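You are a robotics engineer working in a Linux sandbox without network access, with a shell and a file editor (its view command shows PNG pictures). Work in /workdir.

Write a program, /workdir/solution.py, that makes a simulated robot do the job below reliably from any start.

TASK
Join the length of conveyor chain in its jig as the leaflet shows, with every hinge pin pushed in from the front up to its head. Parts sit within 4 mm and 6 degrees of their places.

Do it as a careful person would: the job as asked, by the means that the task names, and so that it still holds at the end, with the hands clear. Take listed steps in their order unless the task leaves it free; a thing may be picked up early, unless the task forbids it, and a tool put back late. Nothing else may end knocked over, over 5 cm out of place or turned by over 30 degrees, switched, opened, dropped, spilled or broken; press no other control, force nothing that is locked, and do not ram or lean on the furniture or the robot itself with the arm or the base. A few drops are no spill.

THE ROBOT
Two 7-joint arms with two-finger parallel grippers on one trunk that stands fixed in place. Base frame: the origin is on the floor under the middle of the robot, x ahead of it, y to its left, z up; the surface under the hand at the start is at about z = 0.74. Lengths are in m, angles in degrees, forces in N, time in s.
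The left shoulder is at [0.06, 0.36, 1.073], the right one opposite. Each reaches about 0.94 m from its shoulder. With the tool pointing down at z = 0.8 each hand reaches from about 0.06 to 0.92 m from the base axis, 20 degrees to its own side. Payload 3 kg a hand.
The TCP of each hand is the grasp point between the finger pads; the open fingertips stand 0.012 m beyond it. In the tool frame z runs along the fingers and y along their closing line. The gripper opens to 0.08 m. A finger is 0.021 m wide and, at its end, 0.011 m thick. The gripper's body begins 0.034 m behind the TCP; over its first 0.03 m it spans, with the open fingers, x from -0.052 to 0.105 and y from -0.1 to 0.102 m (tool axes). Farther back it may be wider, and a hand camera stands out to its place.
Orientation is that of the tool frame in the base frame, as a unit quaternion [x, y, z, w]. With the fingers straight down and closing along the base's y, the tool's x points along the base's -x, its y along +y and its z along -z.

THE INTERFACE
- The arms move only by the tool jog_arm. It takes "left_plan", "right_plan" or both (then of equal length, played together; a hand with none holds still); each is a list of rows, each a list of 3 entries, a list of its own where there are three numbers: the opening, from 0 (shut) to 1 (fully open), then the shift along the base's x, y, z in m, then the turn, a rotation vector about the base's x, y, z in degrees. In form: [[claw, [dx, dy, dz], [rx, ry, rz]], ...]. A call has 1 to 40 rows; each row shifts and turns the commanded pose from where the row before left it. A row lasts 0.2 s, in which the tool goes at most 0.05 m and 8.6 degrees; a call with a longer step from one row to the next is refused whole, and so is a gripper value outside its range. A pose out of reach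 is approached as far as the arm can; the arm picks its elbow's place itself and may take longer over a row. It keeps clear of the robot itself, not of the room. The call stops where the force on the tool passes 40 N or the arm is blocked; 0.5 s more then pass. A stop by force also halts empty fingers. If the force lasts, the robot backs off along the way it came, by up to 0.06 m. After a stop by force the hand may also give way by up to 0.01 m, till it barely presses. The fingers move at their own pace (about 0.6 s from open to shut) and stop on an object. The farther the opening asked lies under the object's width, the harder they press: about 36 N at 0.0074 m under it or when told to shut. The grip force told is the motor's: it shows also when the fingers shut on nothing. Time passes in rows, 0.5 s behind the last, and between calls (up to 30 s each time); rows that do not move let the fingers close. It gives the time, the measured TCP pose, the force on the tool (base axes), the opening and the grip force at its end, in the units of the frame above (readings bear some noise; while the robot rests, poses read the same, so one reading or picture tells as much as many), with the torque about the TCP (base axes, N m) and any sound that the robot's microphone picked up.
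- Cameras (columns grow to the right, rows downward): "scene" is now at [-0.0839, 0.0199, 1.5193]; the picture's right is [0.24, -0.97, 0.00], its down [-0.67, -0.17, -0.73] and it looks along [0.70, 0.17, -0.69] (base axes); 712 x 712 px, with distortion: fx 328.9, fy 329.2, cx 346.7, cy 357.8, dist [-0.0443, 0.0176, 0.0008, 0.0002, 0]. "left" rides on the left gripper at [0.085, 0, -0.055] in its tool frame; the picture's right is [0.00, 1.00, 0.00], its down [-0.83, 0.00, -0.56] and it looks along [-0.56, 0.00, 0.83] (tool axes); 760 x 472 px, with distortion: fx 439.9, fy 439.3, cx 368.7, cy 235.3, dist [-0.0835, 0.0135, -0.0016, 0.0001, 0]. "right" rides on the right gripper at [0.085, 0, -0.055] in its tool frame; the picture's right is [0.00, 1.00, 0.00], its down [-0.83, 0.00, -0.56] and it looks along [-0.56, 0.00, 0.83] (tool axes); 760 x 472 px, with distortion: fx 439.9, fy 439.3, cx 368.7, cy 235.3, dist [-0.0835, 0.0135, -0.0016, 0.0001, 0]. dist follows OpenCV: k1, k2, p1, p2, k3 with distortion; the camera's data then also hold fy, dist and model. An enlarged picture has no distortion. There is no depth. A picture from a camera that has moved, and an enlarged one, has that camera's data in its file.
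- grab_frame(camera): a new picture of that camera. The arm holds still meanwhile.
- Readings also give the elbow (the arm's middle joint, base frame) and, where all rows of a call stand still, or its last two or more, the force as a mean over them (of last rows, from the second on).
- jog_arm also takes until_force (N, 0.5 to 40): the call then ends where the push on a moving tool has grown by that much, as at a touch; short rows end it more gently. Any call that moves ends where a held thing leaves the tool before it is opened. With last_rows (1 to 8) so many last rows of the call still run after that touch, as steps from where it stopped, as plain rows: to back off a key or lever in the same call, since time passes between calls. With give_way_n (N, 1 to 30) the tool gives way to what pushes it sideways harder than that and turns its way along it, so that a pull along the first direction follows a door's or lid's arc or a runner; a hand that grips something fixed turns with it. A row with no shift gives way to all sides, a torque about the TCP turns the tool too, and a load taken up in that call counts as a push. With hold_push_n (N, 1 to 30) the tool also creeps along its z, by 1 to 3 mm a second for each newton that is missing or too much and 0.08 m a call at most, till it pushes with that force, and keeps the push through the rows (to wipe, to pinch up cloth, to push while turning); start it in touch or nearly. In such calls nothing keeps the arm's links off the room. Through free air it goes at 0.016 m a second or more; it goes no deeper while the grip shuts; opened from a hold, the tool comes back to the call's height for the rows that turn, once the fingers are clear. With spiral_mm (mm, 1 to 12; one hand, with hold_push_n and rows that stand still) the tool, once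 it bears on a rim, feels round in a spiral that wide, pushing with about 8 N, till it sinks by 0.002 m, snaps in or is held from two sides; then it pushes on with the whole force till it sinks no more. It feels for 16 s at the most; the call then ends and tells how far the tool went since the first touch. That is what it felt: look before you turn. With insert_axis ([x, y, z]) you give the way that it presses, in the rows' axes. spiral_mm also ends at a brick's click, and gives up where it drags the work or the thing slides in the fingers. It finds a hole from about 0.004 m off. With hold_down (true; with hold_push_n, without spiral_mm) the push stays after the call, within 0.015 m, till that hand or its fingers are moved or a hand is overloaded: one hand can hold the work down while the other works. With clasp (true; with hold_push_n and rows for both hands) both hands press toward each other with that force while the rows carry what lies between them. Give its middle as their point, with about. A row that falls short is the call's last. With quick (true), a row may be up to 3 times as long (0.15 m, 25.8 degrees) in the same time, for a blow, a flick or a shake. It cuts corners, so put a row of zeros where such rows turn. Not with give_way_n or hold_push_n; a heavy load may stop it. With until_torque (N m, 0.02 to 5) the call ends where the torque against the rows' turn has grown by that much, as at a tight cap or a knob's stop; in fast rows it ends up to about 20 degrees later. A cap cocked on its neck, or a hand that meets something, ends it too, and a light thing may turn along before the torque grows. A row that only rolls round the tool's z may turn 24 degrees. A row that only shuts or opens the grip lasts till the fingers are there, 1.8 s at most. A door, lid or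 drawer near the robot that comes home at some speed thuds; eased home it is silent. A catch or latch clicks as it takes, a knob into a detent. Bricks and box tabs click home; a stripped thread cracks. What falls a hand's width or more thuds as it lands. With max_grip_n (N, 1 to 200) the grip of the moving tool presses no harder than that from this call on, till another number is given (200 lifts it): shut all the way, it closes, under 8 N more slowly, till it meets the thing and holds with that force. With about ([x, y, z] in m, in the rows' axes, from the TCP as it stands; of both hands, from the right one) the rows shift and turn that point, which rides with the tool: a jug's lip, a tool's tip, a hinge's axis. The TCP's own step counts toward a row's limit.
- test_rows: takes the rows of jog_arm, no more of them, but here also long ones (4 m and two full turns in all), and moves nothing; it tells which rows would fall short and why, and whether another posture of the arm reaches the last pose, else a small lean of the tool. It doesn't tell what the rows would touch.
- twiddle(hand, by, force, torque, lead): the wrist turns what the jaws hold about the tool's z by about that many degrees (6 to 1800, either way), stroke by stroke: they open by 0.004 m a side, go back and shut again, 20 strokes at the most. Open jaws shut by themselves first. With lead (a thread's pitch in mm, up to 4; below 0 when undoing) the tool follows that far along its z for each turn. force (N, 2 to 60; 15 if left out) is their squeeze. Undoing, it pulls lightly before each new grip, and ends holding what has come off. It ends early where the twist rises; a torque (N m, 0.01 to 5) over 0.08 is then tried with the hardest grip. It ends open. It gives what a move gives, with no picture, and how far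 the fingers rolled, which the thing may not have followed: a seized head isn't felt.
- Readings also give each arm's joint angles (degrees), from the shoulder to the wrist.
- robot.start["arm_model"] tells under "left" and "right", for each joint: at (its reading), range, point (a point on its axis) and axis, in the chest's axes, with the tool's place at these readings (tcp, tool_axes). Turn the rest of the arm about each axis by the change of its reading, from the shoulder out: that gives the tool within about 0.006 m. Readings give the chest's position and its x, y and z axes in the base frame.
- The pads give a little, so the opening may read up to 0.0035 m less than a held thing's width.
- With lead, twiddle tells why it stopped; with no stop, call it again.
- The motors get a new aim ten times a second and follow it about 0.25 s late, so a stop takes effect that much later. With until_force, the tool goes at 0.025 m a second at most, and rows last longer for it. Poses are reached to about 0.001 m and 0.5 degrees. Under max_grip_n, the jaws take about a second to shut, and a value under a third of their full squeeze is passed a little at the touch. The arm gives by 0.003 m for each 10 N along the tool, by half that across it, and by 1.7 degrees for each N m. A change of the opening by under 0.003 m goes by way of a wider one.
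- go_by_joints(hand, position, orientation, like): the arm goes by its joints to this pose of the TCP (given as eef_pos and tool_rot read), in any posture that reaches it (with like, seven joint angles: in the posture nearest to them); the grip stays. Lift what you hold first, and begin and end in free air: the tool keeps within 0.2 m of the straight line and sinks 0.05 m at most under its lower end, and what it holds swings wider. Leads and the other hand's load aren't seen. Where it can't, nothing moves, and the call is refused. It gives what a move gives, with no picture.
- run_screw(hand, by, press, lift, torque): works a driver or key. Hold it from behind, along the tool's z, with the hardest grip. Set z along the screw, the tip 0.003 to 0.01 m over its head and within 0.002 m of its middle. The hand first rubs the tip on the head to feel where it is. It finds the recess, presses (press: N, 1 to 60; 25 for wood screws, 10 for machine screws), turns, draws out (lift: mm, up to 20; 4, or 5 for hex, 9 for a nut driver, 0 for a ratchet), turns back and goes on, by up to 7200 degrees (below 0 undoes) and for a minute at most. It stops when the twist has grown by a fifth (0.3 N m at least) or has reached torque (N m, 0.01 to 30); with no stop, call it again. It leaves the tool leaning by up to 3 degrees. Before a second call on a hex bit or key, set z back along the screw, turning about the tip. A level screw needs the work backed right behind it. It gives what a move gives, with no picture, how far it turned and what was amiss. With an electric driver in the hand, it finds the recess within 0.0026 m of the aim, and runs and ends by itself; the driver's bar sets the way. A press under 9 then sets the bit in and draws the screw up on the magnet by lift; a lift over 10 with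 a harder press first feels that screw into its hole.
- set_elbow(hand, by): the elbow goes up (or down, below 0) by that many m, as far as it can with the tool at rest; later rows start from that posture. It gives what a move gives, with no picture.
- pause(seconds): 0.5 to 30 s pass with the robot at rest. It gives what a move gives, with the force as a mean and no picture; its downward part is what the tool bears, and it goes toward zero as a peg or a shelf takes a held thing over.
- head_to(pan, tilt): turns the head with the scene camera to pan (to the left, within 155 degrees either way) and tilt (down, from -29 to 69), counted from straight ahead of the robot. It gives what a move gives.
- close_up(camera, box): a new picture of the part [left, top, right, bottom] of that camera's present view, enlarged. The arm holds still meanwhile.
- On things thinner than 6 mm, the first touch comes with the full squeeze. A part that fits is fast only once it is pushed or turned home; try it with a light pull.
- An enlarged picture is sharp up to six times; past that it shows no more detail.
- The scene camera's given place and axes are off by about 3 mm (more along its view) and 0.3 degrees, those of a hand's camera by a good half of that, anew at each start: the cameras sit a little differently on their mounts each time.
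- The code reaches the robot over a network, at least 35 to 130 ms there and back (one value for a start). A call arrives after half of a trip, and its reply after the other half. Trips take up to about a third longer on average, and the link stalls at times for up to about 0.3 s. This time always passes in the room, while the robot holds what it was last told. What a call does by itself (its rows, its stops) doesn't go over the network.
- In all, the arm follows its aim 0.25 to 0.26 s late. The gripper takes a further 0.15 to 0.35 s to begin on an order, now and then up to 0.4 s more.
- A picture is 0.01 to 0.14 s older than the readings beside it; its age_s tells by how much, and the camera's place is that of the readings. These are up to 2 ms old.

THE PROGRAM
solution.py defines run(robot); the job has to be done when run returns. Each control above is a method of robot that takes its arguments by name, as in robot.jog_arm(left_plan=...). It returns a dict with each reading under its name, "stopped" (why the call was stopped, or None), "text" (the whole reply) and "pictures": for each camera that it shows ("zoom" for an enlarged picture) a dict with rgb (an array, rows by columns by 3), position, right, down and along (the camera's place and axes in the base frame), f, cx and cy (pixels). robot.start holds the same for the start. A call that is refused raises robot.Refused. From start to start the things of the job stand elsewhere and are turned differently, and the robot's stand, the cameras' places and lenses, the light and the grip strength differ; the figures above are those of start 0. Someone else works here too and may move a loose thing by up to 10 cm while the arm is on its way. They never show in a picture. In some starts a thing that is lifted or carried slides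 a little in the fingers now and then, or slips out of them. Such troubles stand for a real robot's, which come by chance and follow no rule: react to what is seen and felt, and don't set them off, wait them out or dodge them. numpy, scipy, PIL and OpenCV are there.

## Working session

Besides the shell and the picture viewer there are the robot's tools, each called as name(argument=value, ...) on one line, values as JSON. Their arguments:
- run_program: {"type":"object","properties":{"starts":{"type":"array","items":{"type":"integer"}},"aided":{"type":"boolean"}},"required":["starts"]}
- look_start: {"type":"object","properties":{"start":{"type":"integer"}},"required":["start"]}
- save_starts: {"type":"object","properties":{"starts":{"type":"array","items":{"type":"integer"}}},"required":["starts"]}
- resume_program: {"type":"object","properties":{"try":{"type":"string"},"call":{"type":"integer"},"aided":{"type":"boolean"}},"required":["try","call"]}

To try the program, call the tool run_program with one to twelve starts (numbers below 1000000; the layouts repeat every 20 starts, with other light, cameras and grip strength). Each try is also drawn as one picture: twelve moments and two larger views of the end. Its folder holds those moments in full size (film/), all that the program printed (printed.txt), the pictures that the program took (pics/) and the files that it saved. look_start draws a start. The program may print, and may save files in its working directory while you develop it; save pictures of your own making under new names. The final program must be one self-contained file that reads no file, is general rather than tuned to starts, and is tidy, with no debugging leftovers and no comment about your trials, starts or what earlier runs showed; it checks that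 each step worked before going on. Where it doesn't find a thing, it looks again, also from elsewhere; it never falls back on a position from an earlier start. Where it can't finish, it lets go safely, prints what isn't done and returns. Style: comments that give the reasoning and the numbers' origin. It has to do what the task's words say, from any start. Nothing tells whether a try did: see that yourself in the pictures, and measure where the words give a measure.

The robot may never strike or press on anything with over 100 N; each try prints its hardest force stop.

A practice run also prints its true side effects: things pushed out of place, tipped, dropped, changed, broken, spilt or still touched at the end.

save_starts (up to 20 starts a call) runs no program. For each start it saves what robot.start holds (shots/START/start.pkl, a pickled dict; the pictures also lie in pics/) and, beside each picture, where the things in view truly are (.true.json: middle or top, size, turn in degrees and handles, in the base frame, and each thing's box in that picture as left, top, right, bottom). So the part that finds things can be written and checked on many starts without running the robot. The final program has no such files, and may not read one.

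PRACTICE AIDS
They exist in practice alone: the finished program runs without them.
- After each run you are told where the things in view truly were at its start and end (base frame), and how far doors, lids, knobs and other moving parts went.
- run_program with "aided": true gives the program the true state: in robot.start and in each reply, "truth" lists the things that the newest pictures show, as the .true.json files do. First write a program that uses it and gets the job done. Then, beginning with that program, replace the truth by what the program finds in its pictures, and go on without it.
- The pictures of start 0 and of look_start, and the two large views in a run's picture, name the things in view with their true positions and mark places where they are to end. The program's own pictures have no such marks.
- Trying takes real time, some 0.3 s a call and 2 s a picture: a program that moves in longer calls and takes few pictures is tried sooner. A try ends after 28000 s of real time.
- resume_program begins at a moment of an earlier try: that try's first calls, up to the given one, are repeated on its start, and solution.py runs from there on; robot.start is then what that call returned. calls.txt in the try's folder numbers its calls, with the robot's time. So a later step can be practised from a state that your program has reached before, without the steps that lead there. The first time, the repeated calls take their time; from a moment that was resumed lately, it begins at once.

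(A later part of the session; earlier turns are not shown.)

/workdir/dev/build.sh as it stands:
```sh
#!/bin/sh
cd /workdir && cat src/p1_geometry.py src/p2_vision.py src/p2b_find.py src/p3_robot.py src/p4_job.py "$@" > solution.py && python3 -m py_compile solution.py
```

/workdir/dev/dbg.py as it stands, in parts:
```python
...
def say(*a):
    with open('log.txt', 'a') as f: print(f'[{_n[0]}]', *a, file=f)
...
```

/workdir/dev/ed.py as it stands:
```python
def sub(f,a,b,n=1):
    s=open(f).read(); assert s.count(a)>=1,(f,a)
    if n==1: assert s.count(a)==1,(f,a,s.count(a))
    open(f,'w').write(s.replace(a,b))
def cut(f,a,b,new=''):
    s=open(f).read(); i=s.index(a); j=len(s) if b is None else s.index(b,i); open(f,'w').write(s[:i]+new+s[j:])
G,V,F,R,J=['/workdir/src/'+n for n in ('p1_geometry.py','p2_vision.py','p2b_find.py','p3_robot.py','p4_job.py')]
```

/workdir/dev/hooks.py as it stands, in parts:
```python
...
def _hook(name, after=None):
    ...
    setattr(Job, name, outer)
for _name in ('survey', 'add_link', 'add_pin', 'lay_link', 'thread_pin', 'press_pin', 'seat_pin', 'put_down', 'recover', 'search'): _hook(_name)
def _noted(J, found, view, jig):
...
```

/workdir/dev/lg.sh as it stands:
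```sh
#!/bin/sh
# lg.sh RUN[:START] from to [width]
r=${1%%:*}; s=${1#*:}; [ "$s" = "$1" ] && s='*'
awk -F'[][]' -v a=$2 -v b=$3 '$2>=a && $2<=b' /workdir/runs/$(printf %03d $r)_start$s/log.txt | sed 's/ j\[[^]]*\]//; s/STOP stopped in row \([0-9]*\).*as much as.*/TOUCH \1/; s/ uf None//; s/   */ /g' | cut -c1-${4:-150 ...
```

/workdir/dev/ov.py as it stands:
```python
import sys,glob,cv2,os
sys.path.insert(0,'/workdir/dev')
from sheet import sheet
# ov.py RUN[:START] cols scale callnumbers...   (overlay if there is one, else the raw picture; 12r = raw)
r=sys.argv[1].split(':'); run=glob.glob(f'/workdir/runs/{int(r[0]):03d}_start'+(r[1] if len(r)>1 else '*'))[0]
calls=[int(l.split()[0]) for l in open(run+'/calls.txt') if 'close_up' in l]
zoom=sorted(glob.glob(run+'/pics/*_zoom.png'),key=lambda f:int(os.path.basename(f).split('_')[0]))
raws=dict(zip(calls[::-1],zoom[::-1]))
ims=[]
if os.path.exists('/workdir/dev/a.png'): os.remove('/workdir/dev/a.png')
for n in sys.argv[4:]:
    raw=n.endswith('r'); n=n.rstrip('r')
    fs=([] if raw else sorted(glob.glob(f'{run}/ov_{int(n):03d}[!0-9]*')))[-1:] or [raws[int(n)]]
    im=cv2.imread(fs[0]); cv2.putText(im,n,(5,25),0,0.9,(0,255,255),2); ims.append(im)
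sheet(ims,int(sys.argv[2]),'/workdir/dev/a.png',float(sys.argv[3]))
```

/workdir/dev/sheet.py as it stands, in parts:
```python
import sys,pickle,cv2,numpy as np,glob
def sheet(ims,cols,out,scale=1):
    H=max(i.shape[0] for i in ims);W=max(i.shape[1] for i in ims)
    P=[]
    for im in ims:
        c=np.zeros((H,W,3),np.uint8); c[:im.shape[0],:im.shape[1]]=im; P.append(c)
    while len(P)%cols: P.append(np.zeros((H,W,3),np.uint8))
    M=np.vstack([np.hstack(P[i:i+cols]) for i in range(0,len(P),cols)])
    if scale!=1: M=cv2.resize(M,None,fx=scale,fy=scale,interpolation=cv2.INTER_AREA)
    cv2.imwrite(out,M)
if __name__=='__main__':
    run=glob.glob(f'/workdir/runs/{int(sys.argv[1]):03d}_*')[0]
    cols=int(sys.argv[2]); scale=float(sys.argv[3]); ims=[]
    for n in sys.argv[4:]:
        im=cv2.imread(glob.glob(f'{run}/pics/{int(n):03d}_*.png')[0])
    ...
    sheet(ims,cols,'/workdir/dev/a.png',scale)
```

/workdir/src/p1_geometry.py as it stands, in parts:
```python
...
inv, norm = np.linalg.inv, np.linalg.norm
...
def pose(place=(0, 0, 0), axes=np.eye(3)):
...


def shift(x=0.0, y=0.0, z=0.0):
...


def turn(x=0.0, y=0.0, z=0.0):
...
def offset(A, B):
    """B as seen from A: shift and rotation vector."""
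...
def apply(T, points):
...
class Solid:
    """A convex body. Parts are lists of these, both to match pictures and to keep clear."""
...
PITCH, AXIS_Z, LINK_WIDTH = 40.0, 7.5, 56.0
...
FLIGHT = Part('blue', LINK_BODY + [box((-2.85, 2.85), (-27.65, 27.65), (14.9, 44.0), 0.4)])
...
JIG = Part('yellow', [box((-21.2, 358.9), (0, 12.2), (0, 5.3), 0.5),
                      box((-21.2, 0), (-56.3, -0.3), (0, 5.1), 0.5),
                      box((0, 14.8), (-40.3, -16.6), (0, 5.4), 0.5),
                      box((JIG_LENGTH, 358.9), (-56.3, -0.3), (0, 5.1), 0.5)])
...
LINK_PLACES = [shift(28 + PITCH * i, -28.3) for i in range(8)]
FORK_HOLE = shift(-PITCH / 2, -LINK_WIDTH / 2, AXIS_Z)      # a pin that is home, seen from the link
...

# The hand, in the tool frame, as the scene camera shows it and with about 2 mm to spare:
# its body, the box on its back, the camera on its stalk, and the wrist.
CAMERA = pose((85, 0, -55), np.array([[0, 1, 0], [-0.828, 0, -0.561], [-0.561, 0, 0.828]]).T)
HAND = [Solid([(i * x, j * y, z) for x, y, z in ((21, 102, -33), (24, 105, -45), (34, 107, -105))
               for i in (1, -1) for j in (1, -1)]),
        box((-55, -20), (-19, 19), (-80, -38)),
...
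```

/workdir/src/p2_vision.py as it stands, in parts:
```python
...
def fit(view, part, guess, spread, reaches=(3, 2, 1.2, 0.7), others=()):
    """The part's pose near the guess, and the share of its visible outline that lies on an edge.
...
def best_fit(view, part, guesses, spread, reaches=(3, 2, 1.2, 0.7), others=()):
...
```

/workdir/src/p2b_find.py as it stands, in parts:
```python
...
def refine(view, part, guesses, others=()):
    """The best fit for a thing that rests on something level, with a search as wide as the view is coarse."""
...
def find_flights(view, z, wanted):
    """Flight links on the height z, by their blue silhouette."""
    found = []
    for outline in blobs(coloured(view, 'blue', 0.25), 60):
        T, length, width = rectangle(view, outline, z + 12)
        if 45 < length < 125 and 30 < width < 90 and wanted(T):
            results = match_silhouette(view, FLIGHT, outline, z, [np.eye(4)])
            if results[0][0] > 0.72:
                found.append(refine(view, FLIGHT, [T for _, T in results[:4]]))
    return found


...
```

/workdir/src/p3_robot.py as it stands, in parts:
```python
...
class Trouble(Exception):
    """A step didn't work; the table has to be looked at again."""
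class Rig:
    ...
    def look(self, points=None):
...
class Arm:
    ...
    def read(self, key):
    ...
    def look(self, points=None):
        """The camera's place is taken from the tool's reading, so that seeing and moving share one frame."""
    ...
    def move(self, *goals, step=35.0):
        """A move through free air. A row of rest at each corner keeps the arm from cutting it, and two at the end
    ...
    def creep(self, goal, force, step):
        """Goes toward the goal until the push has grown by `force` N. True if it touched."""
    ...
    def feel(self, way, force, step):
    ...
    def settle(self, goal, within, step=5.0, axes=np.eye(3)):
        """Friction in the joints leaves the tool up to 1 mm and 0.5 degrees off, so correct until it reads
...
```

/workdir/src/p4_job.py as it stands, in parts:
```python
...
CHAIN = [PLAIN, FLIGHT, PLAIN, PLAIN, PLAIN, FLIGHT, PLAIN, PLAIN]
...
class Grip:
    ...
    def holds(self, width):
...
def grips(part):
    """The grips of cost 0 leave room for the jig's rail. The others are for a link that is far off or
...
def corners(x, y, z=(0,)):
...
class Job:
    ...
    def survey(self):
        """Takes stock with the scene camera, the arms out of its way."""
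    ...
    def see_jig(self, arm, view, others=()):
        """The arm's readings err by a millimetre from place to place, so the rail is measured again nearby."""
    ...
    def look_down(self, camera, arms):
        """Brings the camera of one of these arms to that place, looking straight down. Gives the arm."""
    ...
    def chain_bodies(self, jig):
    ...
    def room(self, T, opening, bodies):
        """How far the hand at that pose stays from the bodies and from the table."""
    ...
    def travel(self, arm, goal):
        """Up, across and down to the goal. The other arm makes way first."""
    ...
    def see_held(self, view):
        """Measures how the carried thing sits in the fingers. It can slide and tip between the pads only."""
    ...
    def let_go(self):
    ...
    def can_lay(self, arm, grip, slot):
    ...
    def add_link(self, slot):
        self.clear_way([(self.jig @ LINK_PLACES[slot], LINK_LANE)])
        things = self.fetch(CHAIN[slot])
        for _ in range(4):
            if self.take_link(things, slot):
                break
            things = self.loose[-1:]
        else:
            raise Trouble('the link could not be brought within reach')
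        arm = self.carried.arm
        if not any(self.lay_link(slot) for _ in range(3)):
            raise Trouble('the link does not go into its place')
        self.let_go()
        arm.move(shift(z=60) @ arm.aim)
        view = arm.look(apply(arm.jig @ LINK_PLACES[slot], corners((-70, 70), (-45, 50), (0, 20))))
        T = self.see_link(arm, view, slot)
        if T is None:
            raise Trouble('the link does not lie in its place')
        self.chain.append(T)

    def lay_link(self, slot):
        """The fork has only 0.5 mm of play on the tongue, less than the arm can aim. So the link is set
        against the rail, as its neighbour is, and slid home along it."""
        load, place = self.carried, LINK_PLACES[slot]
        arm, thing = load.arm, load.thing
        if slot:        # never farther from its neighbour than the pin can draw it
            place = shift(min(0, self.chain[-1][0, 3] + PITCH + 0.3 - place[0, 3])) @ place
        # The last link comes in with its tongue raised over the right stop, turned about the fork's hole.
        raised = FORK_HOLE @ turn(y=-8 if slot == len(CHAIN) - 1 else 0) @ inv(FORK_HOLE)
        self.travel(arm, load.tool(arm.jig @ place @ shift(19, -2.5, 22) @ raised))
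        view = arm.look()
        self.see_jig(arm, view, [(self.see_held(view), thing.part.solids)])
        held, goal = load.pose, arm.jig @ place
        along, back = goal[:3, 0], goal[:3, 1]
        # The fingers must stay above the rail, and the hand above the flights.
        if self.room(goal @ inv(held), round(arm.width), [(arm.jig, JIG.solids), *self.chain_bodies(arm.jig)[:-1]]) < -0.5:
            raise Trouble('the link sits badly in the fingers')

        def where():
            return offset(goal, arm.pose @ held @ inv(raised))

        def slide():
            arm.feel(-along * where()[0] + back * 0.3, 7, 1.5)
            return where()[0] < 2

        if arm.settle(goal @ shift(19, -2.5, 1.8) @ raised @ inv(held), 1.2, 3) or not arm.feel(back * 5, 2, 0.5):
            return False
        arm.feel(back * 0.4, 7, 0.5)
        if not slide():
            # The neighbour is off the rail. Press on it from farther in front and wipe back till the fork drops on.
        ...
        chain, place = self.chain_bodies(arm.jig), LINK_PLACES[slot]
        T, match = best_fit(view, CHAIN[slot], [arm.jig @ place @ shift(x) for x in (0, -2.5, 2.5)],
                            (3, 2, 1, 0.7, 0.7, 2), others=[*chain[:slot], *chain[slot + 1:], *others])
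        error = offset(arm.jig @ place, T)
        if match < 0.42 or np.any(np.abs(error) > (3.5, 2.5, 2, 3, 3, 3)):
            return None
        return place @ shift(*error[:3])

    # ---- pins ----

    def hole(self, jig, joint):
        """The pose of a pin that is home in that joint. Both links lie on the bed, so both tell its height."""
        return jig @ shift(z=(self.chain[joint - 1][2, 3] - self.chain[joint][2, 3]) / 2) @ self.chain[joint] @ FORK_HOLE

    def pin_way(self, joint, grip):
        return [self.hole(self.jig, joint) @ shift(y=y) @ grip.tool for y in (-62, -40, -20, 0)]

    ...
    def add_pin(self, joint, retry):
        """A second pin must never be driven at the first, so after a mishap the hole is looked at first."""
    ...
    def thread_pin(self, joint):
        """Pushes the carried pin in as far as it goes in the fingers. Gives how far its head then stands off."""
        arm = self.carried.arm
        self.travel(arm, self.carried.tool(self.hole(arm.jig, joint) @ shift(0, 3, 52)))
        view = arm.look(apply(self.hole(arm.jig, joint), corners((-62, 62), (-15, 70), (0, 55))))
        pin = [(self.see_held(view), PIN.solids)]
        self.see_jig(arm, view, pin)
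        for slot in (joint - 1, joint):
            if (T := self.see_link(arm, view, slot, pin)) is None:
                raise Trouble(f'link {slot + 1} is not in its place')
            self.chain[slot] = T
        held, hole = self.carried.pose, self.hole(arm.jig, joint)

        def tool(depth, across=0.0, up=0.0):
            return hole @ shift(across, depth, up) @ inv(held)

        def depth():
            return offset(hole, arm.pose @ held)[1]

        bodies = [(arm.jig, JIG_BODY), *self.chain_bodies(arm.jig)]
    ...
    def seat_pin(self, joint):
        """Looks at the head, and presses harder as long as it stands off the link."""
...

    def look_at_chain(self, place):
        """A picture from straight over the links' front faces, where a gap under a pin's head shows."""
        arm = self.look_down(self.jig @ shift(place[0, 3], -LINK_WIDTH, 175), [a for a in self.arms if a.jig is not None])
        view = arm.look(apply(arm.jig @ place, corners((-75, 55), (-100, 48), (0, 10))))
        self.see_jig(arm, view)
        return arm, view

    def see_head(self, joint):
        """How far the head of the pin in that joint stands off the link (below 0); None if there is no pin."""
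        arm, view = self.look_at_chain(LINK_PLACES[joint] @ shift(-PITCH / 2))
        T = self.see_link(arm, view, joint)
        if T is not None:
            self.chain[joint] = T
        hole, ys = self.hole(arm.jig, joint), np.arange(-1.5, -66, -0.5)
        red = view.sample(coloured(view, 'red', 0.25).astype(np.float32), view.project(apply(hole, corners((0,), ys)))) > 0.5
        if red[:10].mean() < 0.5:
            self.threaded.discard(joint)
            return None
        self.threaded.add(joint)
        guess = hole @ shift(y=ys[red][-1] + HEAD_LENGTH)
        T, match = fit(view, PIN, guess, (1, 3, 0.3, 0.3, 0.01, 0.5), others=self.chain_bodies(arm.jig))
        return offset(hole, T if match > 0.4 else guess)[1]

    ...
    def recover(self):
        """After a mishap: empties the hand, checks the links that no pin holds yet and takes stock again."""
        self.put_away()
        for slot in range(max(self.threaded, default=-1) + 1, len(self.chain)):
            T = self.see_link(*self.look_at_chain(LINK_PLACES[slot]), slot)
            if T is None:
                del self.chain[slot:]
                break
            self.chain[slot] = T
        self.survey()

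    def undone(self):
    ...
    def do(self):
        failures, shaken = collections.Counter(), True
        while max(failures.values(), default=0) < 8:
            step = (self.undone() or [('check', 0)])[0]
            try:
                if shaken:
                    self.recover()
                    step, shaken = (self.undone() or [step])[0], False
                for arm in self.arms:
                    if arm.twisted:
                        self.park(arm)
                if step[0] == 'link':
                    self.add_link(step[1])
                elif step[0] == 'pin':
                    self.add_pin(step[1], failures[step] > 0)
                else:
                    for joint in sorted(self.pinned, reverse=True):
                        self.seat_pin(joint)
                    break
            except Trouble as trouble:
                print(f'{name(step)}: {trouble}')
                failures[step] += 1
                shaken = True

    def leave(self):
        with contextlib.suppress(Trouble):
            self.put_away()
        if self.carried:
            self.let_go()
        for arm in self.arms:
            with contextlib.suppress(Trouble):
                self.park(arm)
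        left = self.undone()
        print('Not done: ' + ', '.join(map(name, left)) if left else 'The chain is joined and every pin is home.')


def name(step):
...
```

```bash
cd /workdir && cat > /tmp/e.py <<'E'
exec(open('/workdir/dev/ed.py').read())
sub(G, '''# The hand, in the tool frame, as the scene camera shows it and with about 2 mm to spare:
# its body, the box on its back, the camera on its stalk, and the wrist.''',
'''# The hand, in the tool frame, with about 2 mm to spare: its body (measured by nudging a flight with it, as it
# is thicker than it looks), the box on its back, the camera on its stalk, and the wrist.''')
sub(G, '''HAND = [Solid([(i * x, j * y, z) for x, y, z in ((21, 102, -33), (24, 105, -45), (34, 107, -105))
               for i in (1, -1) for j in (1, -1)]),''',
'''HAND = [Solid([(x, side * y, z) for side in (1, -1) for xs, y, z in (
            ((-33, 33), 102, -33), ((-44, 36), 65, -33), ((-36, 35), 105, -56), ((-54, 47), 70, -56),
            ((-36, 36), 107, -105), ((-56, 50), 70, -105)) for x in xs]),''')
sub(F, '''                found.append(refine(view, FLIGHT, [T for _, T in results[:4]]))''',
'''                # The flight hides one end, so the silhouette alone may have the link the wrong way round.
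                found.append(refine(view, FLIGHT, [T @ turn(z=angle) for _, T in results[:3] for angle in (0, 180)]))''')
cut(J, "        arm = self.carried.arm\n        if not any(self.lay_link", "    # ---- pins ----", '''        arm = self.carried.arm
        if not any(self.lay_link(slot, attempt) for attempt in range(3)):
            raise Trouble('the link does not go into its place')
        self.let_go()
        self.chain.append(LINK_PLACES[slot])
        arm.move(shift(z=60) @ arm.aim)
        self.see_links(arm, arm.look(apply(arm.jig @ LINK_PLACES[slot], corners((-70, 70), (-45, 50), (0, 20)))), slot)

    def lay_link(self, slot, attempt):
        """The fork has only 0.5 mm of play on the tongue, less than the arm can aim. So the link is set
        against the rail, as its neighbour is, and slid home along it."""
        load, place, off_rail = self.carried, LINK_PLACES[slot], 0
        arm, thing = load.arm, load.thing
        # The last link comes in with its tongue raised over the right stop, turned about the fork's hole.
        raised = FORK_HOLE @ turn(y=-8 if slot == len(CHAIN) - 1 else 0) @ inv(FORK_HOLE)
        self.travel(arm, load.tool(arm.jig @ place @ shift(19, -2.5, 22) @ raised))
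        view = arm.look()
        in_hand = [(self.see_held(view), thing.part.solids)]
        self.see_jig(arm, view, in_hand)
        if slot:
            self.see_link(arm, view, slot - 1, in_hand)
            error = offset(place, self.chain[-1] @ shift(PITCH))
            place, off_rail = place @ shift(np.clip(error[0] + 0.3, -6, 0)), max(0, -error[1])
        held, goal = load.pose, arm.jig @ place
        along, back = goal[:3, 0], goal[:3, 1]
        # The fingers must stay above the rail, and the hand above the flights.
        if self.room(goal @ inv(held), round(arm.width), [(arm.jig, JIG.solids), *self.chain_bodies(arm.jig)[:-1]]) < -0.5:
            raise Trouble('the link sits badly in the fingers')

        def where():
            return offset(goal, arm.pose @ held @ inv(raised))[0]

        def slide():
            arm.feel(-along * where() + back * 0.3, 7, 1.5)
            return where() < 2

        if arm.settle(goal @ shift(19, -2.5, 1.8) @ raised @ inv(held), 1.2, 3) or not arm.feel(back * 5, 2, 0.5):
            return False
        arm.feel(back * 0.4, 7, 0.5)
        start = arm.aim
        if off_rail > 0.8 or not slide():
            # Press on the tongue from farther in front and wipe back: the fork drops on and takes it to the rail.
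            wipe = off_rail + 2 + attempt
            arm.move(start, shift(*-back * wipe) @ start, step=5)
            arm.feel(-along * 12, 3, 0.6)
            arm.feel(-along * 1.2 + back * (wipe + 0.3), 15, 0.25)
            if not slide():
                arm.move(start, shift(*-back * 2) @ start, step=5)
                return False
        if slot == len(CHAIN) - 1:
            level = arm.aim @ held @ inv(raised) @ inv(held)
            raised = np.eye(4)
            arm.creep(shift(*-back * 0.3) @ level, 8, 0.5)
        for _ in range(3):
            if abs(where()) > 0.5:
                arm.feel(-along * where() * 0.8, 5, 0.5)
        arm.feel((0, 0, -4.5), 2, 0.5)
        return True

    def see_link(self, arm, view, slot, others=()):
        """Measures the link of that slot. One that is gone, and that no pin held, counts as not laid."""
        chain, place = self.chain_bodies(arm.jig), arm.jig @ LINK_PLACES[slot]
        spread, others = (3, 2, 1, 0.7, 0.7, 2), [*chain[:slot], *chain[slot + 1:], *others]
        T, match = fit(view, CHAIN[slot], chain[slot][0], spread, others=others)
        if match < 0.75:    # the pad's edge and the link's lie 4 mm apart and can be taken for each other
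            guesses = [T] + [place @ shift(x, y) for x in (-4, 0, 4) for y in (0, -3.5, -7)]
            T, match = best_fit(view, CHAIN[slot], guesses, spread, others=others)
        error = offset(place, T)
        if match > 0.42 and np.all(np.abs(error) < (9, 12, 2, 3, 3, 8)):
            self.chain[slot] = LINK_PLACES[slot] @ shift(*error[:3]) @ turn(z=error[5])
        elif slot > max(self.threaded, default=-1):
            del self.chain[slot:]
            raise Trouble(f'link {slot + 1} is not in its place')

    def see_links(self, arm, view, slot, others=()):
        """Measures the rail, the link of that slot and the one before it."""
        self.see_jig(arm, view, others)
        for n in range(max(slot - 1, 0), slot + 1):
            self.see_link(arm, view, n, others)

    def look_at_joint(self, slot):
        """A picture from straight over the links' front faces, where a gap under a pin's head shows."""
        place = LINK_PLACES[slot] @ shift(-PITCH / 2)
        arm = self.look_down(self.jig @ shift(place[0, 3], -LINK_WIDTH, 175), [a for a in self.arms if a.jig is not None])
        view = arm.look(apply(arm.jig @ place, corners((-65, 65), (-100, 48), (0, 10))))
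        self.see_links(arm, view, slot)
        return arm, view

    def astray(self):
        """The links that need setting right, and by how much along the chain. The task allows 4 mm; a link that
        waits for its pin has to be closer to its neighbour's pitch than the pin's pointed tip can draw it."""
        found = []
        for slot, (T, place) in enumerate(zip(self.chain, LINK_PLACES)):
            waits = slot and slot not in self.threaded
            x, y, *_, yaw = offset(place, T)
            x -= (self.chain[slot - 1][0, 3] + PITCH - place[0, 3]) if waits else 0
            if abs(x) > (1.6 if waits else 2.8) or y < -2 or abs(yaw) > 3.5:
                found.append((slot, -x))
        return found

    def set_right(self):
        """Grips a link that lies off its place, squares it against the rail and draws it along. The pins' play,
        0.7 mm each, adds up toward the right, so of the pinned links the last goes first."""
        slot, way = min(self.astray(), key=lambda found: -found[0] if found[0] in self.threaded else found[0])
        T = self.chain[slot]
        ways = [(arm.parked, arm, grip) for arm in self.arms for grip in grips(CHAIN[slot])
                if arm.jig is not None and not grip.cost and self.can_lay(arm, grip, slot)]
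        _, arm, grip = min(ways, key=lambda way: way[0])
        tool = arm.jig @ shift(*T[:3, 3]) @ grip.tool
        arm.opening = grip.opening
        self.travel(arm, shift(z=20) @ tool)
        if arm.settle(tool, 0.8, 3) or not grip.holds(arm.grip(0)):
            arm.grip(grip.opening)
            raise Trouble(f'link {slot + 1} could not be gripped in the jig')
        goal = arm.pose[:3, 3] + arm.jig[:3, 0] * way
        arm.feel(arm.jig[:3, 1] * (LINK_PLACES[slot][1, 3] - T[1, 3] + 1), 5, 0.5)
        for _ in range(3):
            if abs(miss := (goal - arm.pose[:3, 3]) @ arm.jig[:3, 0]) > 0.4:
                arm.feel(arm.jig[:3, 0] * miss, 8, 0.5)
        arm.grip(grip.opening)
        for n in range(len(self.chain) - 1, 0, -2):
            self.look_at_joint(n)

''')
sub(J, '''        self.see_jig(arm, view, pin)
        for slot in (joint - 1, joint):
            if (T := self.see_link(arm, view, slot, pin)) is None:
                raise Trouble(f'link {slot + 1} is not in its place')
            self.chain[slot] = T
''', '''        self.see_links(arm, view, joint, pin)
''')
cut(J, "    def look_at_chain(self, place):", "    def see_head", "")
sub(J, '''        arm, view = self.look_at_chain(LINK_PLACES[joint] @ shift(-PITCH / 2))
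        T = self.see_link(arm, view, joint)
        if T is not None:
            self.chain[joint] = T
''', '''        arm, view = self.look_at_joint(joint)
''')
sub(J, '''        for slot in range(max(self.threaded, default=-1) + 1, len(self.chain)):
            T = self.see_link(*self.look_at_chain(LINK_PLACES[slot]), slot)
            if T is None:
                del self.chain[slot:]
                break
            self.chain[slot] = T
        self.survey()
''', '''        for slot in range(len(self.chain) - 1, max(self.threaded, default=-1), -1):
            if slot < len(self.chain):
                with contextlib.suppress(Trouble):
                    self.look_at_joint(slot)
        self.survey()
''')
E
python3 /tmp/e.py; cat dev/t_plan.py | head -50
```

```text
exec(open('/workdir/dev/core.py').read())
import time
lay=pickle.load(open('/workdir/dev/layouts.pkl','rb'))
class FakeRobot:
    def __init__(s,n): s.start=pickle.load(open(f'/workdir/shots/{n%20}/start.pkl','rb'))
def setup(s):
    jig,lf,tr=lay[s]; J=Job(FakeRobot(s)); J.jig=upright(jig)
    pins=np.array([t['centre'] for t in tr if 'pin' in t['name']])*1000
    # the rack stands at a fixed place from the jig: use it to take out the scene camera's bias
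    c=apply(inv(J.jig),pins.mean(0)); C=J.jig@shift(c[0]-RACK[0],c[1]-RACK[1],c[2]+7)@inv(J.jig)
    J.jig=C@J.jig; J.leaflet=C@lf; J.leaflet[2,3]=740
    for t in tr:
        c=np.array(t['centre'])*1000
        if 'link' in t['name']: J.loose.append(Thing(PLAIN if 'plain' in t['name'] else FLIGHT, shift(c[0],c[1],740)@turn(z=t['yaw'])))
        elif 'pin' in t['name']: J.loose.append(Thing(PIN, shift(*c)@turn(z=t['yaw'])@shift(y=-23)))
    J.seen=[t.middle[:2] for t in J.loose]
    pins=[apply(inv(J.jig),t.middle) for t in J.loose if t.part is PIN]
    (left, _, _), (right, _, _), y = np.min(pins, 0), np.max(pins, 0), np.median(pins, 0)[1]
    J.rack=[box((left - 20, max(right, left + 180) + 20), (y - 16, y + 36), (-BED_HEIGHT, -3))]
    for a in J.arms: a.parked=True; a.jig=J.jig
    return J
RACK=(418.5,90)
if __name__=='__main__':
  for s in [int(a)+20 for a in sys.argv[1:]] or range(20,40):
    t0=time.time(); J=setup(s)
    def use(arm):
        for a in J.arms: a.parked=a is not arm
    out=[]
    try:
      for kind,n in STEPS:
        if kind=='link':
            for _ in range(3):
                thing,arm,grip,spot=J.plan_link([t for t in J.loose if t.part is CHAIN[n]],n); use(arm); r=J.risk(arm,thing,grip); J.loose.remove(thing)
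                r=f'!{r:.0f}' if r>0.5 else ''
                if spot is None: out.append(f'{arm.name[0].upper()}{arm.spare_reach(thing.pose@grip.tool):.0f}{r}'); J.chain.append(LINK_PLACES[n]); break
                out.append(f'[{arm.name[0]} c{grip.cost:.1f}{r} r{arm.spare_reach(thing.pose@grip.tool):.0f} {apply(inv(J.jig),thing.middle)[:2].round().astype(int).tolist()}>{apart(spot,thing.pose):.0f}]'); J.loose.append(Thing(thing.part,spot))
        else:
            b=[t for t in J.loose if t.part is FLIGHT and min(J.room(T,17,[t.body]) for T in J.pin_way(n,grips(PIN)[0]))<8]
            if b: out.append('BLOCK')
            t,arm,grip,_=J.plan_pin([t for t in J.loose if t.part is PIN],n); use(arm); r=J.risk(arm,t,grip)
            out.append('p'+arm.name[0]+(f'{grip.cost}' if grip.cost else '')+(f'!{r:.0f}' if r>0.5 else '')); J.loose.remove(t)
    except Trouble as e: out.append(str(e)+str([(t.middle.round(),round(heading(t.pose[:,0]))) for t in J.loose if t.part is CHAIN[n]]))
    print(s-20,' '.join(out),round(time.time()-t0,1),flush=True)
```

```bash
cd /workdir && cat > /tmp/e.py <<'E'
exec(open('/workdir/dev/ed.py').read())
sub(J, '''                if step[0] == 'link':
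                    self.add_link(step[1])
                elif step[0] == 'pin':
                    self.add_pin(step[1], failures[step] > 0)
                else:
                    for joint in sorted(self.pinned, reverse=True):
                        self.seat_pin(joint)
                    break
''', '''                for _ in range(3):
                    if self.astray():
                        self.set_right()
                if step[0] == 'link':
                    self.add_link(step[1])
                elif step[0] == 'pin':
                    self.add_pin(step[1], failures[step] > 0)
                else:
                    for joint in sorted(self.pinned, reverse=True):
                        self.seat_pin(joint)
                    if not self.astray():
                        break
                    raise Trouble('the chain lies off its place')
''')
sub(J, '''        left = self.undone()
        print('Not done: ' + ', '.join(map(name, left)) if left else 'The chain is joined and every pin is home.')
''', '''        left = [name(step) for step in self.undone()] + [f'link {slot + 1} in its place' for slot, _ in self.astray()]
        print('Not done: ' + ', '.join(left) if left else 'The chain is joined and every pin is home.')
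''')
sub('/workdir/dev/hooks.py', "'recover', 'search')", "'recover', 'search', 'set_right')")
E
python3 /tmp/e.py; cat >> dev/hooks.py <<'E'
_hook('see_link', lambda J, r, arm, view, slot, *a: say(f'   link {slot} at', offset(LINK_PLACES[slot], J.chain[slot])[[0, 1, 2, 5]]))
E
dev/build.sh dev/dbg.py dev/hooks.py; (timeout 560 python3 dev/t_plan.py 0 1 2 3 4 5 6 7 8 9 > /tmp/p1.txt 2>&1 &) ; timeout 560 python3 dev/t_plan.py 10 11 12 13 14 15 16 17 18 19; sleep 5; cat /tmp/p1.txt
```

```text
10 L433 L183 pl L310 L152 pl1.2 pr R330 L151 pr pr L237 L51 pr pr 2.8
11 L335 L73 pl1.2 L255 L245 pr pr R237 L321 pr pr L38 [l c0.0 r214 [-204, -29]>36] L239 pr pr 2.0
12 R364 R68 pr R125 R14 pr pr [r c12.0 r158 [19, 82]>94] R94 R227 pr pr [r c12.0 r211 [132, 80]>206] R386 [r c25.0 r19 [-211, 154]>81] R24 pr!2 pr 12.4
13 L372 [l c0.0 r246 [-115, 43]>46] L287 pl L275 L373 pl!3 pl L418 [l c15.0 r89 [-63, 282]>114] L108 pl1.2!3 pr L211 [l c12.0 r128 [222, 59]>41] L91 pr!3 pr 5.3
14 L357 L38 pl L418 L88 pl pl L380 [l c0.0 r331 [-178, -43]>34] L315 pl1.2 pr [l c0.0 r448 [-177, -167]>32] L433 [l c12.0 r107 [24, 166]>49] L141 pr pr 3.1
15 L354 L254 pr L296 L89 pr!3 pr L45 [l c12.0 r32 [197, 151]>51] L17 pr!3 pr L37 [l c12.0 r212 [222, -143]>54] L181 pr!3 pr 3.0
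16 L39 L307 pr L315 L136 pr!3 pr L273 L80 pr!3 pr [r c11.0 r44 [30, -119]>46] L269 [l c13.0 r19 [-115, 241]>77] L17 pr!3 pr 3.0
17 L397 L221 pl L415 L307 pl1.2 pr R69 L426 pr pr L204 [l c15.0 r86 [199, 51]>56] L71 pr pr 6.6
18 L360 L59 pr R339 R160 pr pr L295 L191 pr pr L259 [l c12.0 r304 [67, -85]>51] L285 pr pr 5.2
19 L247 L117 pr R62 R282 pr pr L17 L327 pr pr [l c0.0 r219 [-235, -36]>37] L214 [l c0.0 r87 [-241, 100]>30] L114 pr pr 1.8
0 L326 L350 pl L245 L261 pl1.2 pl1.2 L283 L140 pr pr [l c0.0 r93 [140, 77]>35] L85 [l c12.0 r163 [-81, 30]>35] L188 pr pr 3.9
1 L170 L200 pr R64 L89 pr!3 pr L199 L284 pr!3 pr L221 [l c15.0!1 r32 [125, 82]>50] R34 pr!3 pr 4.2
2 L294 L121 pl L317 L403 pl!3 pl1.2 L114 [l c12.0 r334 [-28, -95]>37] L360 pl1.2!3 pr R162 L28 pr!3 pr 3.5
3 L72 L39 pr R340 L259 pr!3 pr L140 [l c0.0 r368 [-243, -133]>44] L363 pr!3 pr L31 [r c0.0 r175 [60, -145]>44] R190 pr!3 pr 2.7
4 R112 R53 pr R113 R206 pr!3 pr R267 [l c0.0 r300 [-159, -66]>35] L301 pr!3 pr L192 L148 pr!3 pr 2.5
5 L351 L142 pl L234 [l c0.0 r367 [-153, -132]>42] L337 pl1.2!3 pr [r c0.0 r222 [160, -164]>42] L262 L89!4 pr!3 pr [l c15.0 r126 [54, 49]>52] L123 [l c18.0!2 r79 [-124, 218]>43] L68 pr!3 pr 7.8
6 L330 L200 pr R62 L266 pr pr [l c0.0 r154 [-108, 123]>33] L145 L284 pr pr [r c12.0 r69 [87, 111]>40] R97 [l c13.0 r134 [-71, 214]>39] L97 pr pr 5.1
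7 L252 L83 pl2.2 L251 L262 pr2.2!2 pr L47 [l c14.0 r28 [-80, 176]>59] L20 pr!3 pr [r c0.0 r104 [144, -157]>31] R120 [l c12.0!7 r26 [200, 54]>181] R102 pr!3 pr 6.5
8 L298 L381 pl L294 L441 pl pl L465 [l c0.0 r116 [-89, 228]>55] L167 pl pl1.2 L277 L134 pr pr 3.0
9 L390 L332 pl L417 L216 pl pl L149 [l c0.0!2 r174 [37, 109]>36] L203 pl pl1.2 R229 [r c12.0 r83 [210, 82]>36] R64 pr pr 4.7
```

run_program(starts=[42,45,47,52])

```text
start 42: the program ran to its end; ended at 715 s after 370 calls; force stops 0; side effects: none; picture: runs/019_start42/film.png
truly, at the start (base frame, m): plain link middle [0.557, 0.401, 0.748], turned -71.0 degrees; flight link middle [0.518, 0.297, 0.762], turned -123.0 degrees; plain link middle [0.51, 0.51, 0.748], turned 76.0 degrees; plain link middle [0.424, 0.236, 0.748], turned -65.0 degrees; plain link middle [0.742, 0.395, 0.748], turned 39.0 degrees; flight link middle [0.716, 0.197, 0.762], turned -169.0 degrees; plain link middle [0.766, 0.052, 0.748], turned -130.0 degrees; plain link middle [0.461, 0.131, 0.748], turned 143.0 degrees; hinge pin middle [0.702, -0.061, 0.763], turned -90.0 degrees; hinge pin middle [0.702, -0.091, 0.763], turned -90.0 degrees; hinge pin middle [0.702, -0.119, 0.763], turned -90.0 degrees; hinge pin middle [0.702, -0.151, 0.763], turned -90.0 degrees; hinge pin middle [0.702, -0.179, 0.763], turned -90.0 degrees; hinge pin middle [0.702, -0.211, 0.763], turned -90.0 degrees; hinge pin middle [0.702, -0.239, 0.763], turned -90.0 degrees
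truly, at the end (base frame, m): plain link middle [0.585, 0.121, 0.778], turned -90.0 degrees; flight link middle [0.585, 0.041, 0.792], turned -90.0 degrees; plain link middle [0.585, 0.0, 0.778], turned -90.0 degrees; plain link middle [0.585, 0.161, 0.778], turned -90.0 degrees; plain link middle [0.585, 0.082, 0.778], turned -90.0 degrees; flight link middle [0.585, 0.2, 0.792], turned -90.0 degrees; plain link middle [0.585, -0.04, 0.778], turned -91.0 degrees; plain link middle [0.585, 0.24, 0.778], turned -90.0 degrees; hinge pin middle [0.58, 0.22, 0.777], turned -90.0 degrees; hinge pin middle [0.58, 0.181, 0.777], turned -90.0 degrees; hinge pin middle [0.58, 0.141, 0.777], turned -90.0 degrees; hinge pin middle [0.58, 0.101, 0.777], turned -90.0 degrees
links 8 pins 7 t 709
The chain is joined and every pin is home.

start 45: the program ran to its end; ended at 1010 s after 486 calls; force stops 0; side effects: none; picture: runs/019_start45/film.png
truly, at the start (base frame, m): plain link middle [0.484, 0.245, 0.748], turned -145.0 degrees; flight link middle [0.704, 0.067, 0.762], turned -85.0 degrees; plain link middle [0.481, 0.373, 0.748], turned 162.0 degrees; plain link middle [0.831, 0.343, 0.748], turned 72.0 degrees; plain link middle [0.62, 0.354, 0.748], turned 11.0 degrees; flight link middle [0.703, 0.478, 0.762], turned 27.0 degrees; plain link middle [0.449, 0.059, 0.748], turned 76.0 degrees; plain link middle [0.662, 0.164, 0.748], turned -84.0 degrees; hinge pin middle [0.702, -0.11, 0.763], turned -90.0 degrees; hinge pin middle [0.702, -0.14, 0.763], turned -90.0 degrees; hinge pin middle [0.702, -0.169, 0.763], turned -90.0 degrees; hinge pin middle [0.702, -0.2, 0.763], turned -90.0 degrees; hinge pin middle [0.702, -0.229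, 0.763], turned -90.0 degrees; hinge pin middle [0.702, -0.26, 0.763], turned -90.0 degrees; hinge pin middle [0.702, -0.289, 0.763], turned -90.0 degrees; chain leaflet middle [0.894, 0.056, 0.873], turned -95.0 degrees
truly, at the end (base frame, m): plain link middle [0.585, 0.113, 0.778], turned -90.0 degrees; flight link middle [0.585, 0.152, 0.792], turned -90.0 degrees; plain link middle [0.585, 0.033, 0.778], turned -90.0 degrees; plain link middle [0.585, -0.048, 0.778], turned -90.0 degrees; plain link middle [0.585, 0.192, 0.778], turned -90.0 degrees; flight link middle [0.585, -0.007, 0.792], turned -90.0 degrees; plain link middle [0.585, 0.073, 0.778], turned -90.0 degrees; plain link middle [0.586, -0.088, 0.778], turned -90.0 degrees; hinge pin middle [0.579, 0.172, 0.777], turned -90.0 degrees; hinge pin middle [0.58, 0.132, 0.777], turned -90.0 degrees; hinge pin middle [0.579, 0.093, 0.777], turned -90.0 degrees; hinge pin middle [0.58, 0.053, 0.777], turned -90.0 degrees
[187] link 5: the left arm stopped: stopped in row 12 (left hand): the held thing left the tool; the commanded pose is now the measured one
[337] link 7: the hand met something on the way down
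[346] link 7: the hand met something on the way down
links 8 pins 7 t 1001
The chain is joined and every pin is home.

start 47: the program ran to its end; ended at 855 s after 409 calls; force stops 0; side effects: none; picture: runs/019_start47/film.png
truly, at the start (base frame, m): plain link middle [0.602, 0.37, 0.748], turned 174.0 degrees; flight link middle [0.888, 0.348, 0.762], turned -64.0 degrees; plain link middle [0.581, 0.512, 0.748], turned -40.0 degrees; plain link middle [0.793, 0.52, 0.748], turned -131.0 degrees; plain link middle [0.555, 0.124, 0.748], turned 99.0 degrees; flight link middle [0.774, 0.354, 0.762], turned 67.0 degrees; plain link middle [0.574, 0.225, 0.748], turned 18.0 degrees; plain link middle [0.766, 0.068, 0.748], turned -35.0 degrees; hinge pin middle [0.802, -0.061, 0.763], turned -90.0 degrees; hinge pin middle [0.802, -0.091, 0.763], turned -90.0 degrees; hinge pin middle [0.802, -0.119, 0.763], turned -90.0 degrees; hinge pin middle [0.802, -0.151, 0.763], turned -90.0 degrees; hinge pin middle [0.802, -0.179, 0.763], turned -90.0 degrees; hinge pin middle [0.802, -0.211, 0.763], turned -90.0 degrees; hinge pin middle [0.802, -0.239, 0.763], turned -90.0 degrees; chain leaflet middle [0.965, 0.007, 0.873], turned -89.0 degrees
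truly, at the end (base frame, m): plain link middle [0.685, 0.122, 0.778], turned -90.0 degrees; flight link middle [0.685, 0.042, 0.792], turned -90.0 degrees; plain link middle [0.685, 0.082, 0.778], turned -89.0 degrees; plain link middle [0.685, 0.001, 0.778], turned -90.0 degrees; plain link middle [0.685, 0.241, 0.778], turned -90.0 degrees; flight link middle [0.685, 0.201, 0.792], turned -90.0 degrees; plain link middle [0.685, 0.162, 0.778], turned -90.0 degrees; plain link middle [0.685, -0.039, 0.778], turned -90.0 degrees; hinge pin middle [0.68, 0.221, 0.777], turned -90.0 degrees; hinge pin middle [0.68, 0.182, 0.777], turned -90.0 degrees; hinge pin middle [0.68, 0.142, 0.777], turned -90.0 degrees; hinge pin middle [0.68, 0.102, 0.777], turned -89.0 degrees
links 8 pins 7 t 846
The chain is joined and every pin is home.

start 52: the program ran to its end; ended at 925 s after 425 calls; force stops 0; side effects: none; picture: runs/019_start52/film.png
truly, at the start (base frame, m): plain link middle [0.485, -0.341, 0.748], turned -6.0 degrees; flight link middle [0.789, -0.342, 0.762], turned 115.0 degrees; plain link middle [0.711, -0.196, 0.748], turned -147.0 degrees; plain link middle [0.79, -0.074, 0.748], turned 101.0 degrees; plain link middle [0.914, -0.307, 0.748], turned 132.0 degrees; flight link middle [0.612, -0.23, 0.762], turned 0.0 degrees; plain link middle [0.701, -0.419, 0.748], turned -163.0 degrees; plain link middle [0.62, -0.498, 0.748], turned 29.0 degrees; hinge pin middle [0.489, -0.645, 0.763], turned -135.0 degrees; hinge pin middle [0.468, -0.667, 0.763], turned -135.0 degrees; hinge pin middle [0.447, -0.687, 0.763], turned -135.0 degrees; hinge pin middle [0.425, -0.709, 0.763], turned -135.0 degrees; hinge pin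 middle [0.405, -0.729, 0.763], turned -135.0 degrees; hinge pin middle [0.383, -0.751, 0.763], turned -135.0 degrees; hinge pin middle [0.362, -0.772, 0.763], turned -135.0 degrees; chain leaflet middle [0.746, -0.631, 0.873], turned -132.0 degrees
truly, at the end (base frame, m): plain link middle [0.62, -0.35, 0.778], turned -135.0 degrees; flight link middle [0.819, -0.191, 0.762], turned 105.0 degrees; plain link middle [0.711, -0.196, 0.748], turned -147.0 degrees; plain link middle [0.79, -0.074, 0.748], turned 101.0 degrees; plain link middle [0.914, -0.307, 0.748], turned 132.0 degrees; flight link middle [0.767, -0.316, 0.762], turned 15.0 degrees; plain link middle [0.701, -0.419, 0.748], turned -163.0 degrees; plain link middle [0.62, -0.498, 0.748], turned 29.0 degrees; hinge pin middle [0.489, -0.645, 0.763], turned -135.0 degrees; hinge pin middle [0.425, -0.709, 0.763], turned -135.0 degrees; hinge pin middle [0.405, -0.729, 0.763], turned -135.0 degrees; hinge pin middle [0.383, -0.751, 0.763], turned -135.0 degrees; hinge pin middle [0.362, -0.772, 0.763], turned -135.0 degrees
[43] link 2: link 1 is not in its place
[88] link 2: link 1 is not in its place
[134] link 2: link 1 is not in its place
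[193] link 2: link 1 is not in its place
[238] link 2: link 1 is not in its place
[298] link 2: link 1 is not in its place
[343] link 2: link 1 is not in its place
[419] link 2: link 1 is not in its place
links 0 pins 0 t 906
Not done: link 1, link 2, pin 1, link 3, link 4, pin 2, pin 3, link 5, link 6, pin 4, pin 5, link 7, link 8, pin 6, pin 7
```

```bash
cd /workdir; dev/lg.sh 19:52 30 47 150; dev/lg.sh 19:45 326 358 170 | grep -v "d\[0. 0. 0.\]"; python3 dev/ov.py 19:52 2 0.9 43r 43; cp dev/a.png /tmp/a1.png
```

```text
[30] t65 r rows 14 d[14.3 13.8 -0. ] uf 7 -> [ 619.4 -350. 791.5] F[-2.5 1.4 -0.1] w54.6 
[31] t67 r rows 10 d[ 0. 0. -4.5] uf 2 -> [ 619.3 -349.8 789.3] F[-0.3 -0.5 0.5] w54.6 TOUCH 7
[32] t68 r rows 1 d[0. 0. 0.] -> [ 620.1 -350.2 789.4] F[-0.2 0.1 -0.9] w67.4 
[33] t70 r rows 4 d[ 0. 0. 60.] -> [ 620.4 -349.2 849.2] F[ 1.1 -0.4 0. ] w67.4 
[34] see_jig fit yellow match 0.88 off [ 0.72 -0.36 0. -0. -0. 0.1 ]
[34] see_link fit white match 0.82 off [-0.43 0.19 -0.44 -0.03 0.41 0.05]
[34] link 0 at [-0.43 0.19 -0.44 0.05]
[34] ADD_LINK 1
[34] plan [ 612. -230. 761.] right cost 0 open 68 risk 0.0 reach 226 None
[35] t75 r rows 20 d[ -8.3 119.4 -11.5] -> [ 610.5 -230.8 838.8] F[ 0.2 0.8 -0.2] w67.4 
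[36] noted [('b', 612, -230, 762, 0, 0.9)]
[36] plan [ 612. -230. 762.] right cost 0 open 68 risk 0.0 reach 227 None
[37] t77 r rows 3 d[-0.5 0.3 0. ] -> [ 610.5 -230.3 839. ] F[ 0.3 -0.4 0.4] w67.4 
[38] t80 r rows 14 d[ 0. 0. -66.9] uf 4 -> [ 610.6 -230.8 771.2] F[ 0.1 -0.9 0.4] w67.4 
[39] t82 r rows 5 d[ 0. 0. -12.] uf 6 -> [ 610.3 -231.1 759.9] F[-0.1 -0.1 0. ] w67.4 
[40] t82 r rows 1 d[ 0.9 0.8 -0.6] uf 6 -> [ 611.1 -229.8 759. ] F[-0.6 0.1 0.1] w67.4 
[41] t84 r rows 1 d[0. 0. 0.] -> [ 611. -229.9 758.9] F[ 0. -0.4 -0.1] w55.2 
[41] LAY_LINK 1 0
[42] t90 r rows 25 d[ -35.8 -159.6 52.4] -> [ 575.2 -390.2 812. ] F[-0.5 0.3 -0.8] w55.2 
[43] see_held fit blue match 0.97 off [ 0.21 -0.14 0.08 -0.05 -0.03 -0.2 ]
[43] held [ 1.07 -0.14 0.06 -0.4 -0.22 -0.35]
[43] see_jig fit yellow match 1.00 off [ 0. 0.21 0. 0. 0. -0.13]
[43] see_link fit white match 0.00 off [-0. 0. 0. -0. 0. -0.]
[43] see_link best_fit white match 0.00 off [-0. 0. 0. -0. 0. -0.]
[43] TROUBLE in see_link link 1 is not in its place
[43] RECOVER
[43] PUT_DOWN
[44] t96 r rows 26 d[224.5 144.8 -27.1] -> [ 800.6 -245.5 784.9] F[ 0.6 -0.8 0.1] w55.2 
[45] t98 r rows 7 d[ 0. 0. -19.] uf 2 -> [ 800. -245.6 765.7] F[1.3 0. 0. ] w55.2 
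[46] t101 r rows 18 d[ 0. 0. -12.] uf 2 -> [ 800.2 -245.6 761.6] F[-1.1 -0.3 0.8] w55.2 TOUCH 10
[47] t102 r rows 1 d[0. 0. 0.] -> [ 800.2 -245.6 761.6] F[-1.2 0.5 0.4] w68.6 
[47] SURVEY
[326] t680 l rows 3 d[ 0.4 -0.9 0. ] -> [832.5 342.2 840.2] F[-0.1 0.3 -0.2] w68.6 
[327] t684 l rows 14 d[ 0. 0. -67.1] uf 4 -> [830.6 343.6 771.6] F[-0.7 0.1 0.1] w68.6 
[328] t686 l rows 5 d[ 0. 0. -12.] uf 6 -> [831.3 343.7 759.7] F[-0.3 -0.2 0.2] w68.6 
[329] t686 l rows 1 d[ 0.3 -0.7 -0.2] uf 6 -> [831.2 342.9 758.7] F[-0.2 -0.5 -0.1] w68.6 
[330] PUT_DOWN
[331] t692 l rows 16 d[-42.2 -21.3 23.6] -> [789.6 322. 783.8] F[-0.7 -1. -1.2] w54.9 
[332] t693 l rows 7 d[ 0. 0. -19.] uf 2 -> [789.5 322.5 782.8] F[ 1. 0.2 -0.5] w54.9 TOUCH 2
[333] plan [789. 320. 748.] left cost 0 open 68 risk 0.0 reach 67 None
[334] t696 l rows 4 d[-0.8 -1.3 54. ] -> [788.5 319.5 836.6] F[-0.3 0.5 0.2] w67.7 
[335] noted [('w', 788, 319, 749, 60, 0.63)]
[335] plan [788. 319. 749.] left cost 0 open 68 risk 0.0 reach 69 None
[336] t698 l rows 3 d[-1.2 -1.2 0. ] -> [787.6 318.7 836.4] F[-0.3 0.4 0.3] w67.7 
[337] t702 l rows 14 d[ 0. 0. -65.3] uf 4 -> [787.5 318.8 780.3] F[-0.5 0.2 -0.8] w67.7 TOUCH 14
[337] TROUBLE in add_link the hand met something on the way down
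[337] RECOVER
[337] SURVEY
[338] t705 l rows 14 d[-188.4 10.7 292.5] -> [ 596.9 328.2 1072.7] F[-0.5 -0.7 -0.2] w67.7 
[339] t708 l SWING -> [ 261.6 728.7 1072.7] like [-61, 10, 0, 115, 0, 60, 0] 
[340] noted [('w', 787, 319, 749, 59, 0.64)]
[341] noted [('r', 705, -290, 763, -90, 0.9), ('r', 705, -261, 763, -90, 0.89)]
[341] ADD_LINK 6
[341] plan [787. 319. 749.] left cost 0 open 68 risk 0.0 reach 70 [764. 295.]
[342] t714 l SWING -> [ 599.2 329.3 1072.7] like [3, 10, 0, 115, 0, 60, -117] 
[343] t718 l rows 13 d[ 187.4 -10.2 -235.8] -> [785.6 321. 836.6] F[ 0.2 -0.6 0.1] w67.7 
[344] noted [('w', 788, 321, 748, 60, 0.77)]
[344] plan [788. 321. 748.] left cost 0 open 68 risk 0.0 reach 67 [764. 295.]
[345] t719 l rows 3 d[1.8 1.9 0. ] -> [787.7 323.1 836.5] F[-0.7 -0.7 -0.1] w67.7 
[346] t723 l rows 14 d[ 0. 0. -66.1] uf 4 -> [788.8 321.7 775.9] F[ 0.4 -0.7 -0.4] w67.7 TOUCH 14
[346] TROUBLE in add_link the hand met something on the way down
[346] RECOVER
[346] SURVEY
[347] t727 l rows 14 d[-189. 10.1 296.9] -> [ 598.2 331.1 1074.4] F[-0.5 -0.1 0. ] w67.7 
[348] t730 l SWING -> [ 261.4 728.2 1073.1] like [-61, 10, 0, 115, 0, 60, 0] 
[349] noted [('w', 786, 319, 749, 60, 0.65)]
[350] noted [('r', 705, -290, 763, -90, 0.9), ('r', 705, -261, 763, -90, 0.89)]
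[350] ADD_LINK 6
[350] plan [786. 319. 749.] left cost 0 open 68 risk 10.0 reach 70 None
[351] t736 l SWING -> [ 599. 329.5 1072.2] like [3, 10, 0, 115, 0, 60, 63] 
[352] t739 l rows 13 d[ 187.4 -10.4 -235.4] -> [784.7 319.5 835.8] F[-1.1 0.2 0.3] w67.7 
[353] noted [('w', 787, 319, 749, 60, 0.63)]
[353] plan [787. 319. 749.] left cost 0 open 68 risk 10.0 reach 69 None
[354] t741 l rows 3 d[ 1. -0.4 0. ] -> [786.4 319. 836.2] F[ 0. -0.8 -0.2] w67.7 
[355] t744 l rows 14 d[ 0. 0. -65.5] uf 4 -> [786.8 318.6 771. ] F[-0.8 0.5 1.5] w67.7 
[356] t746 l rows 5 d[ 0. 0. -12.] uf 6 -> [787.1 318. 760.9] F[-1.2 0.8 4.4] w67.7 
[357] t747 l rows 1 d[ 0.2 0.5 -0.9] uf 6 -> [787.7 318.2 758.8] F[-1.4 1.4 1.6] w67.7 
[358] LAY_LINK 6 0
```

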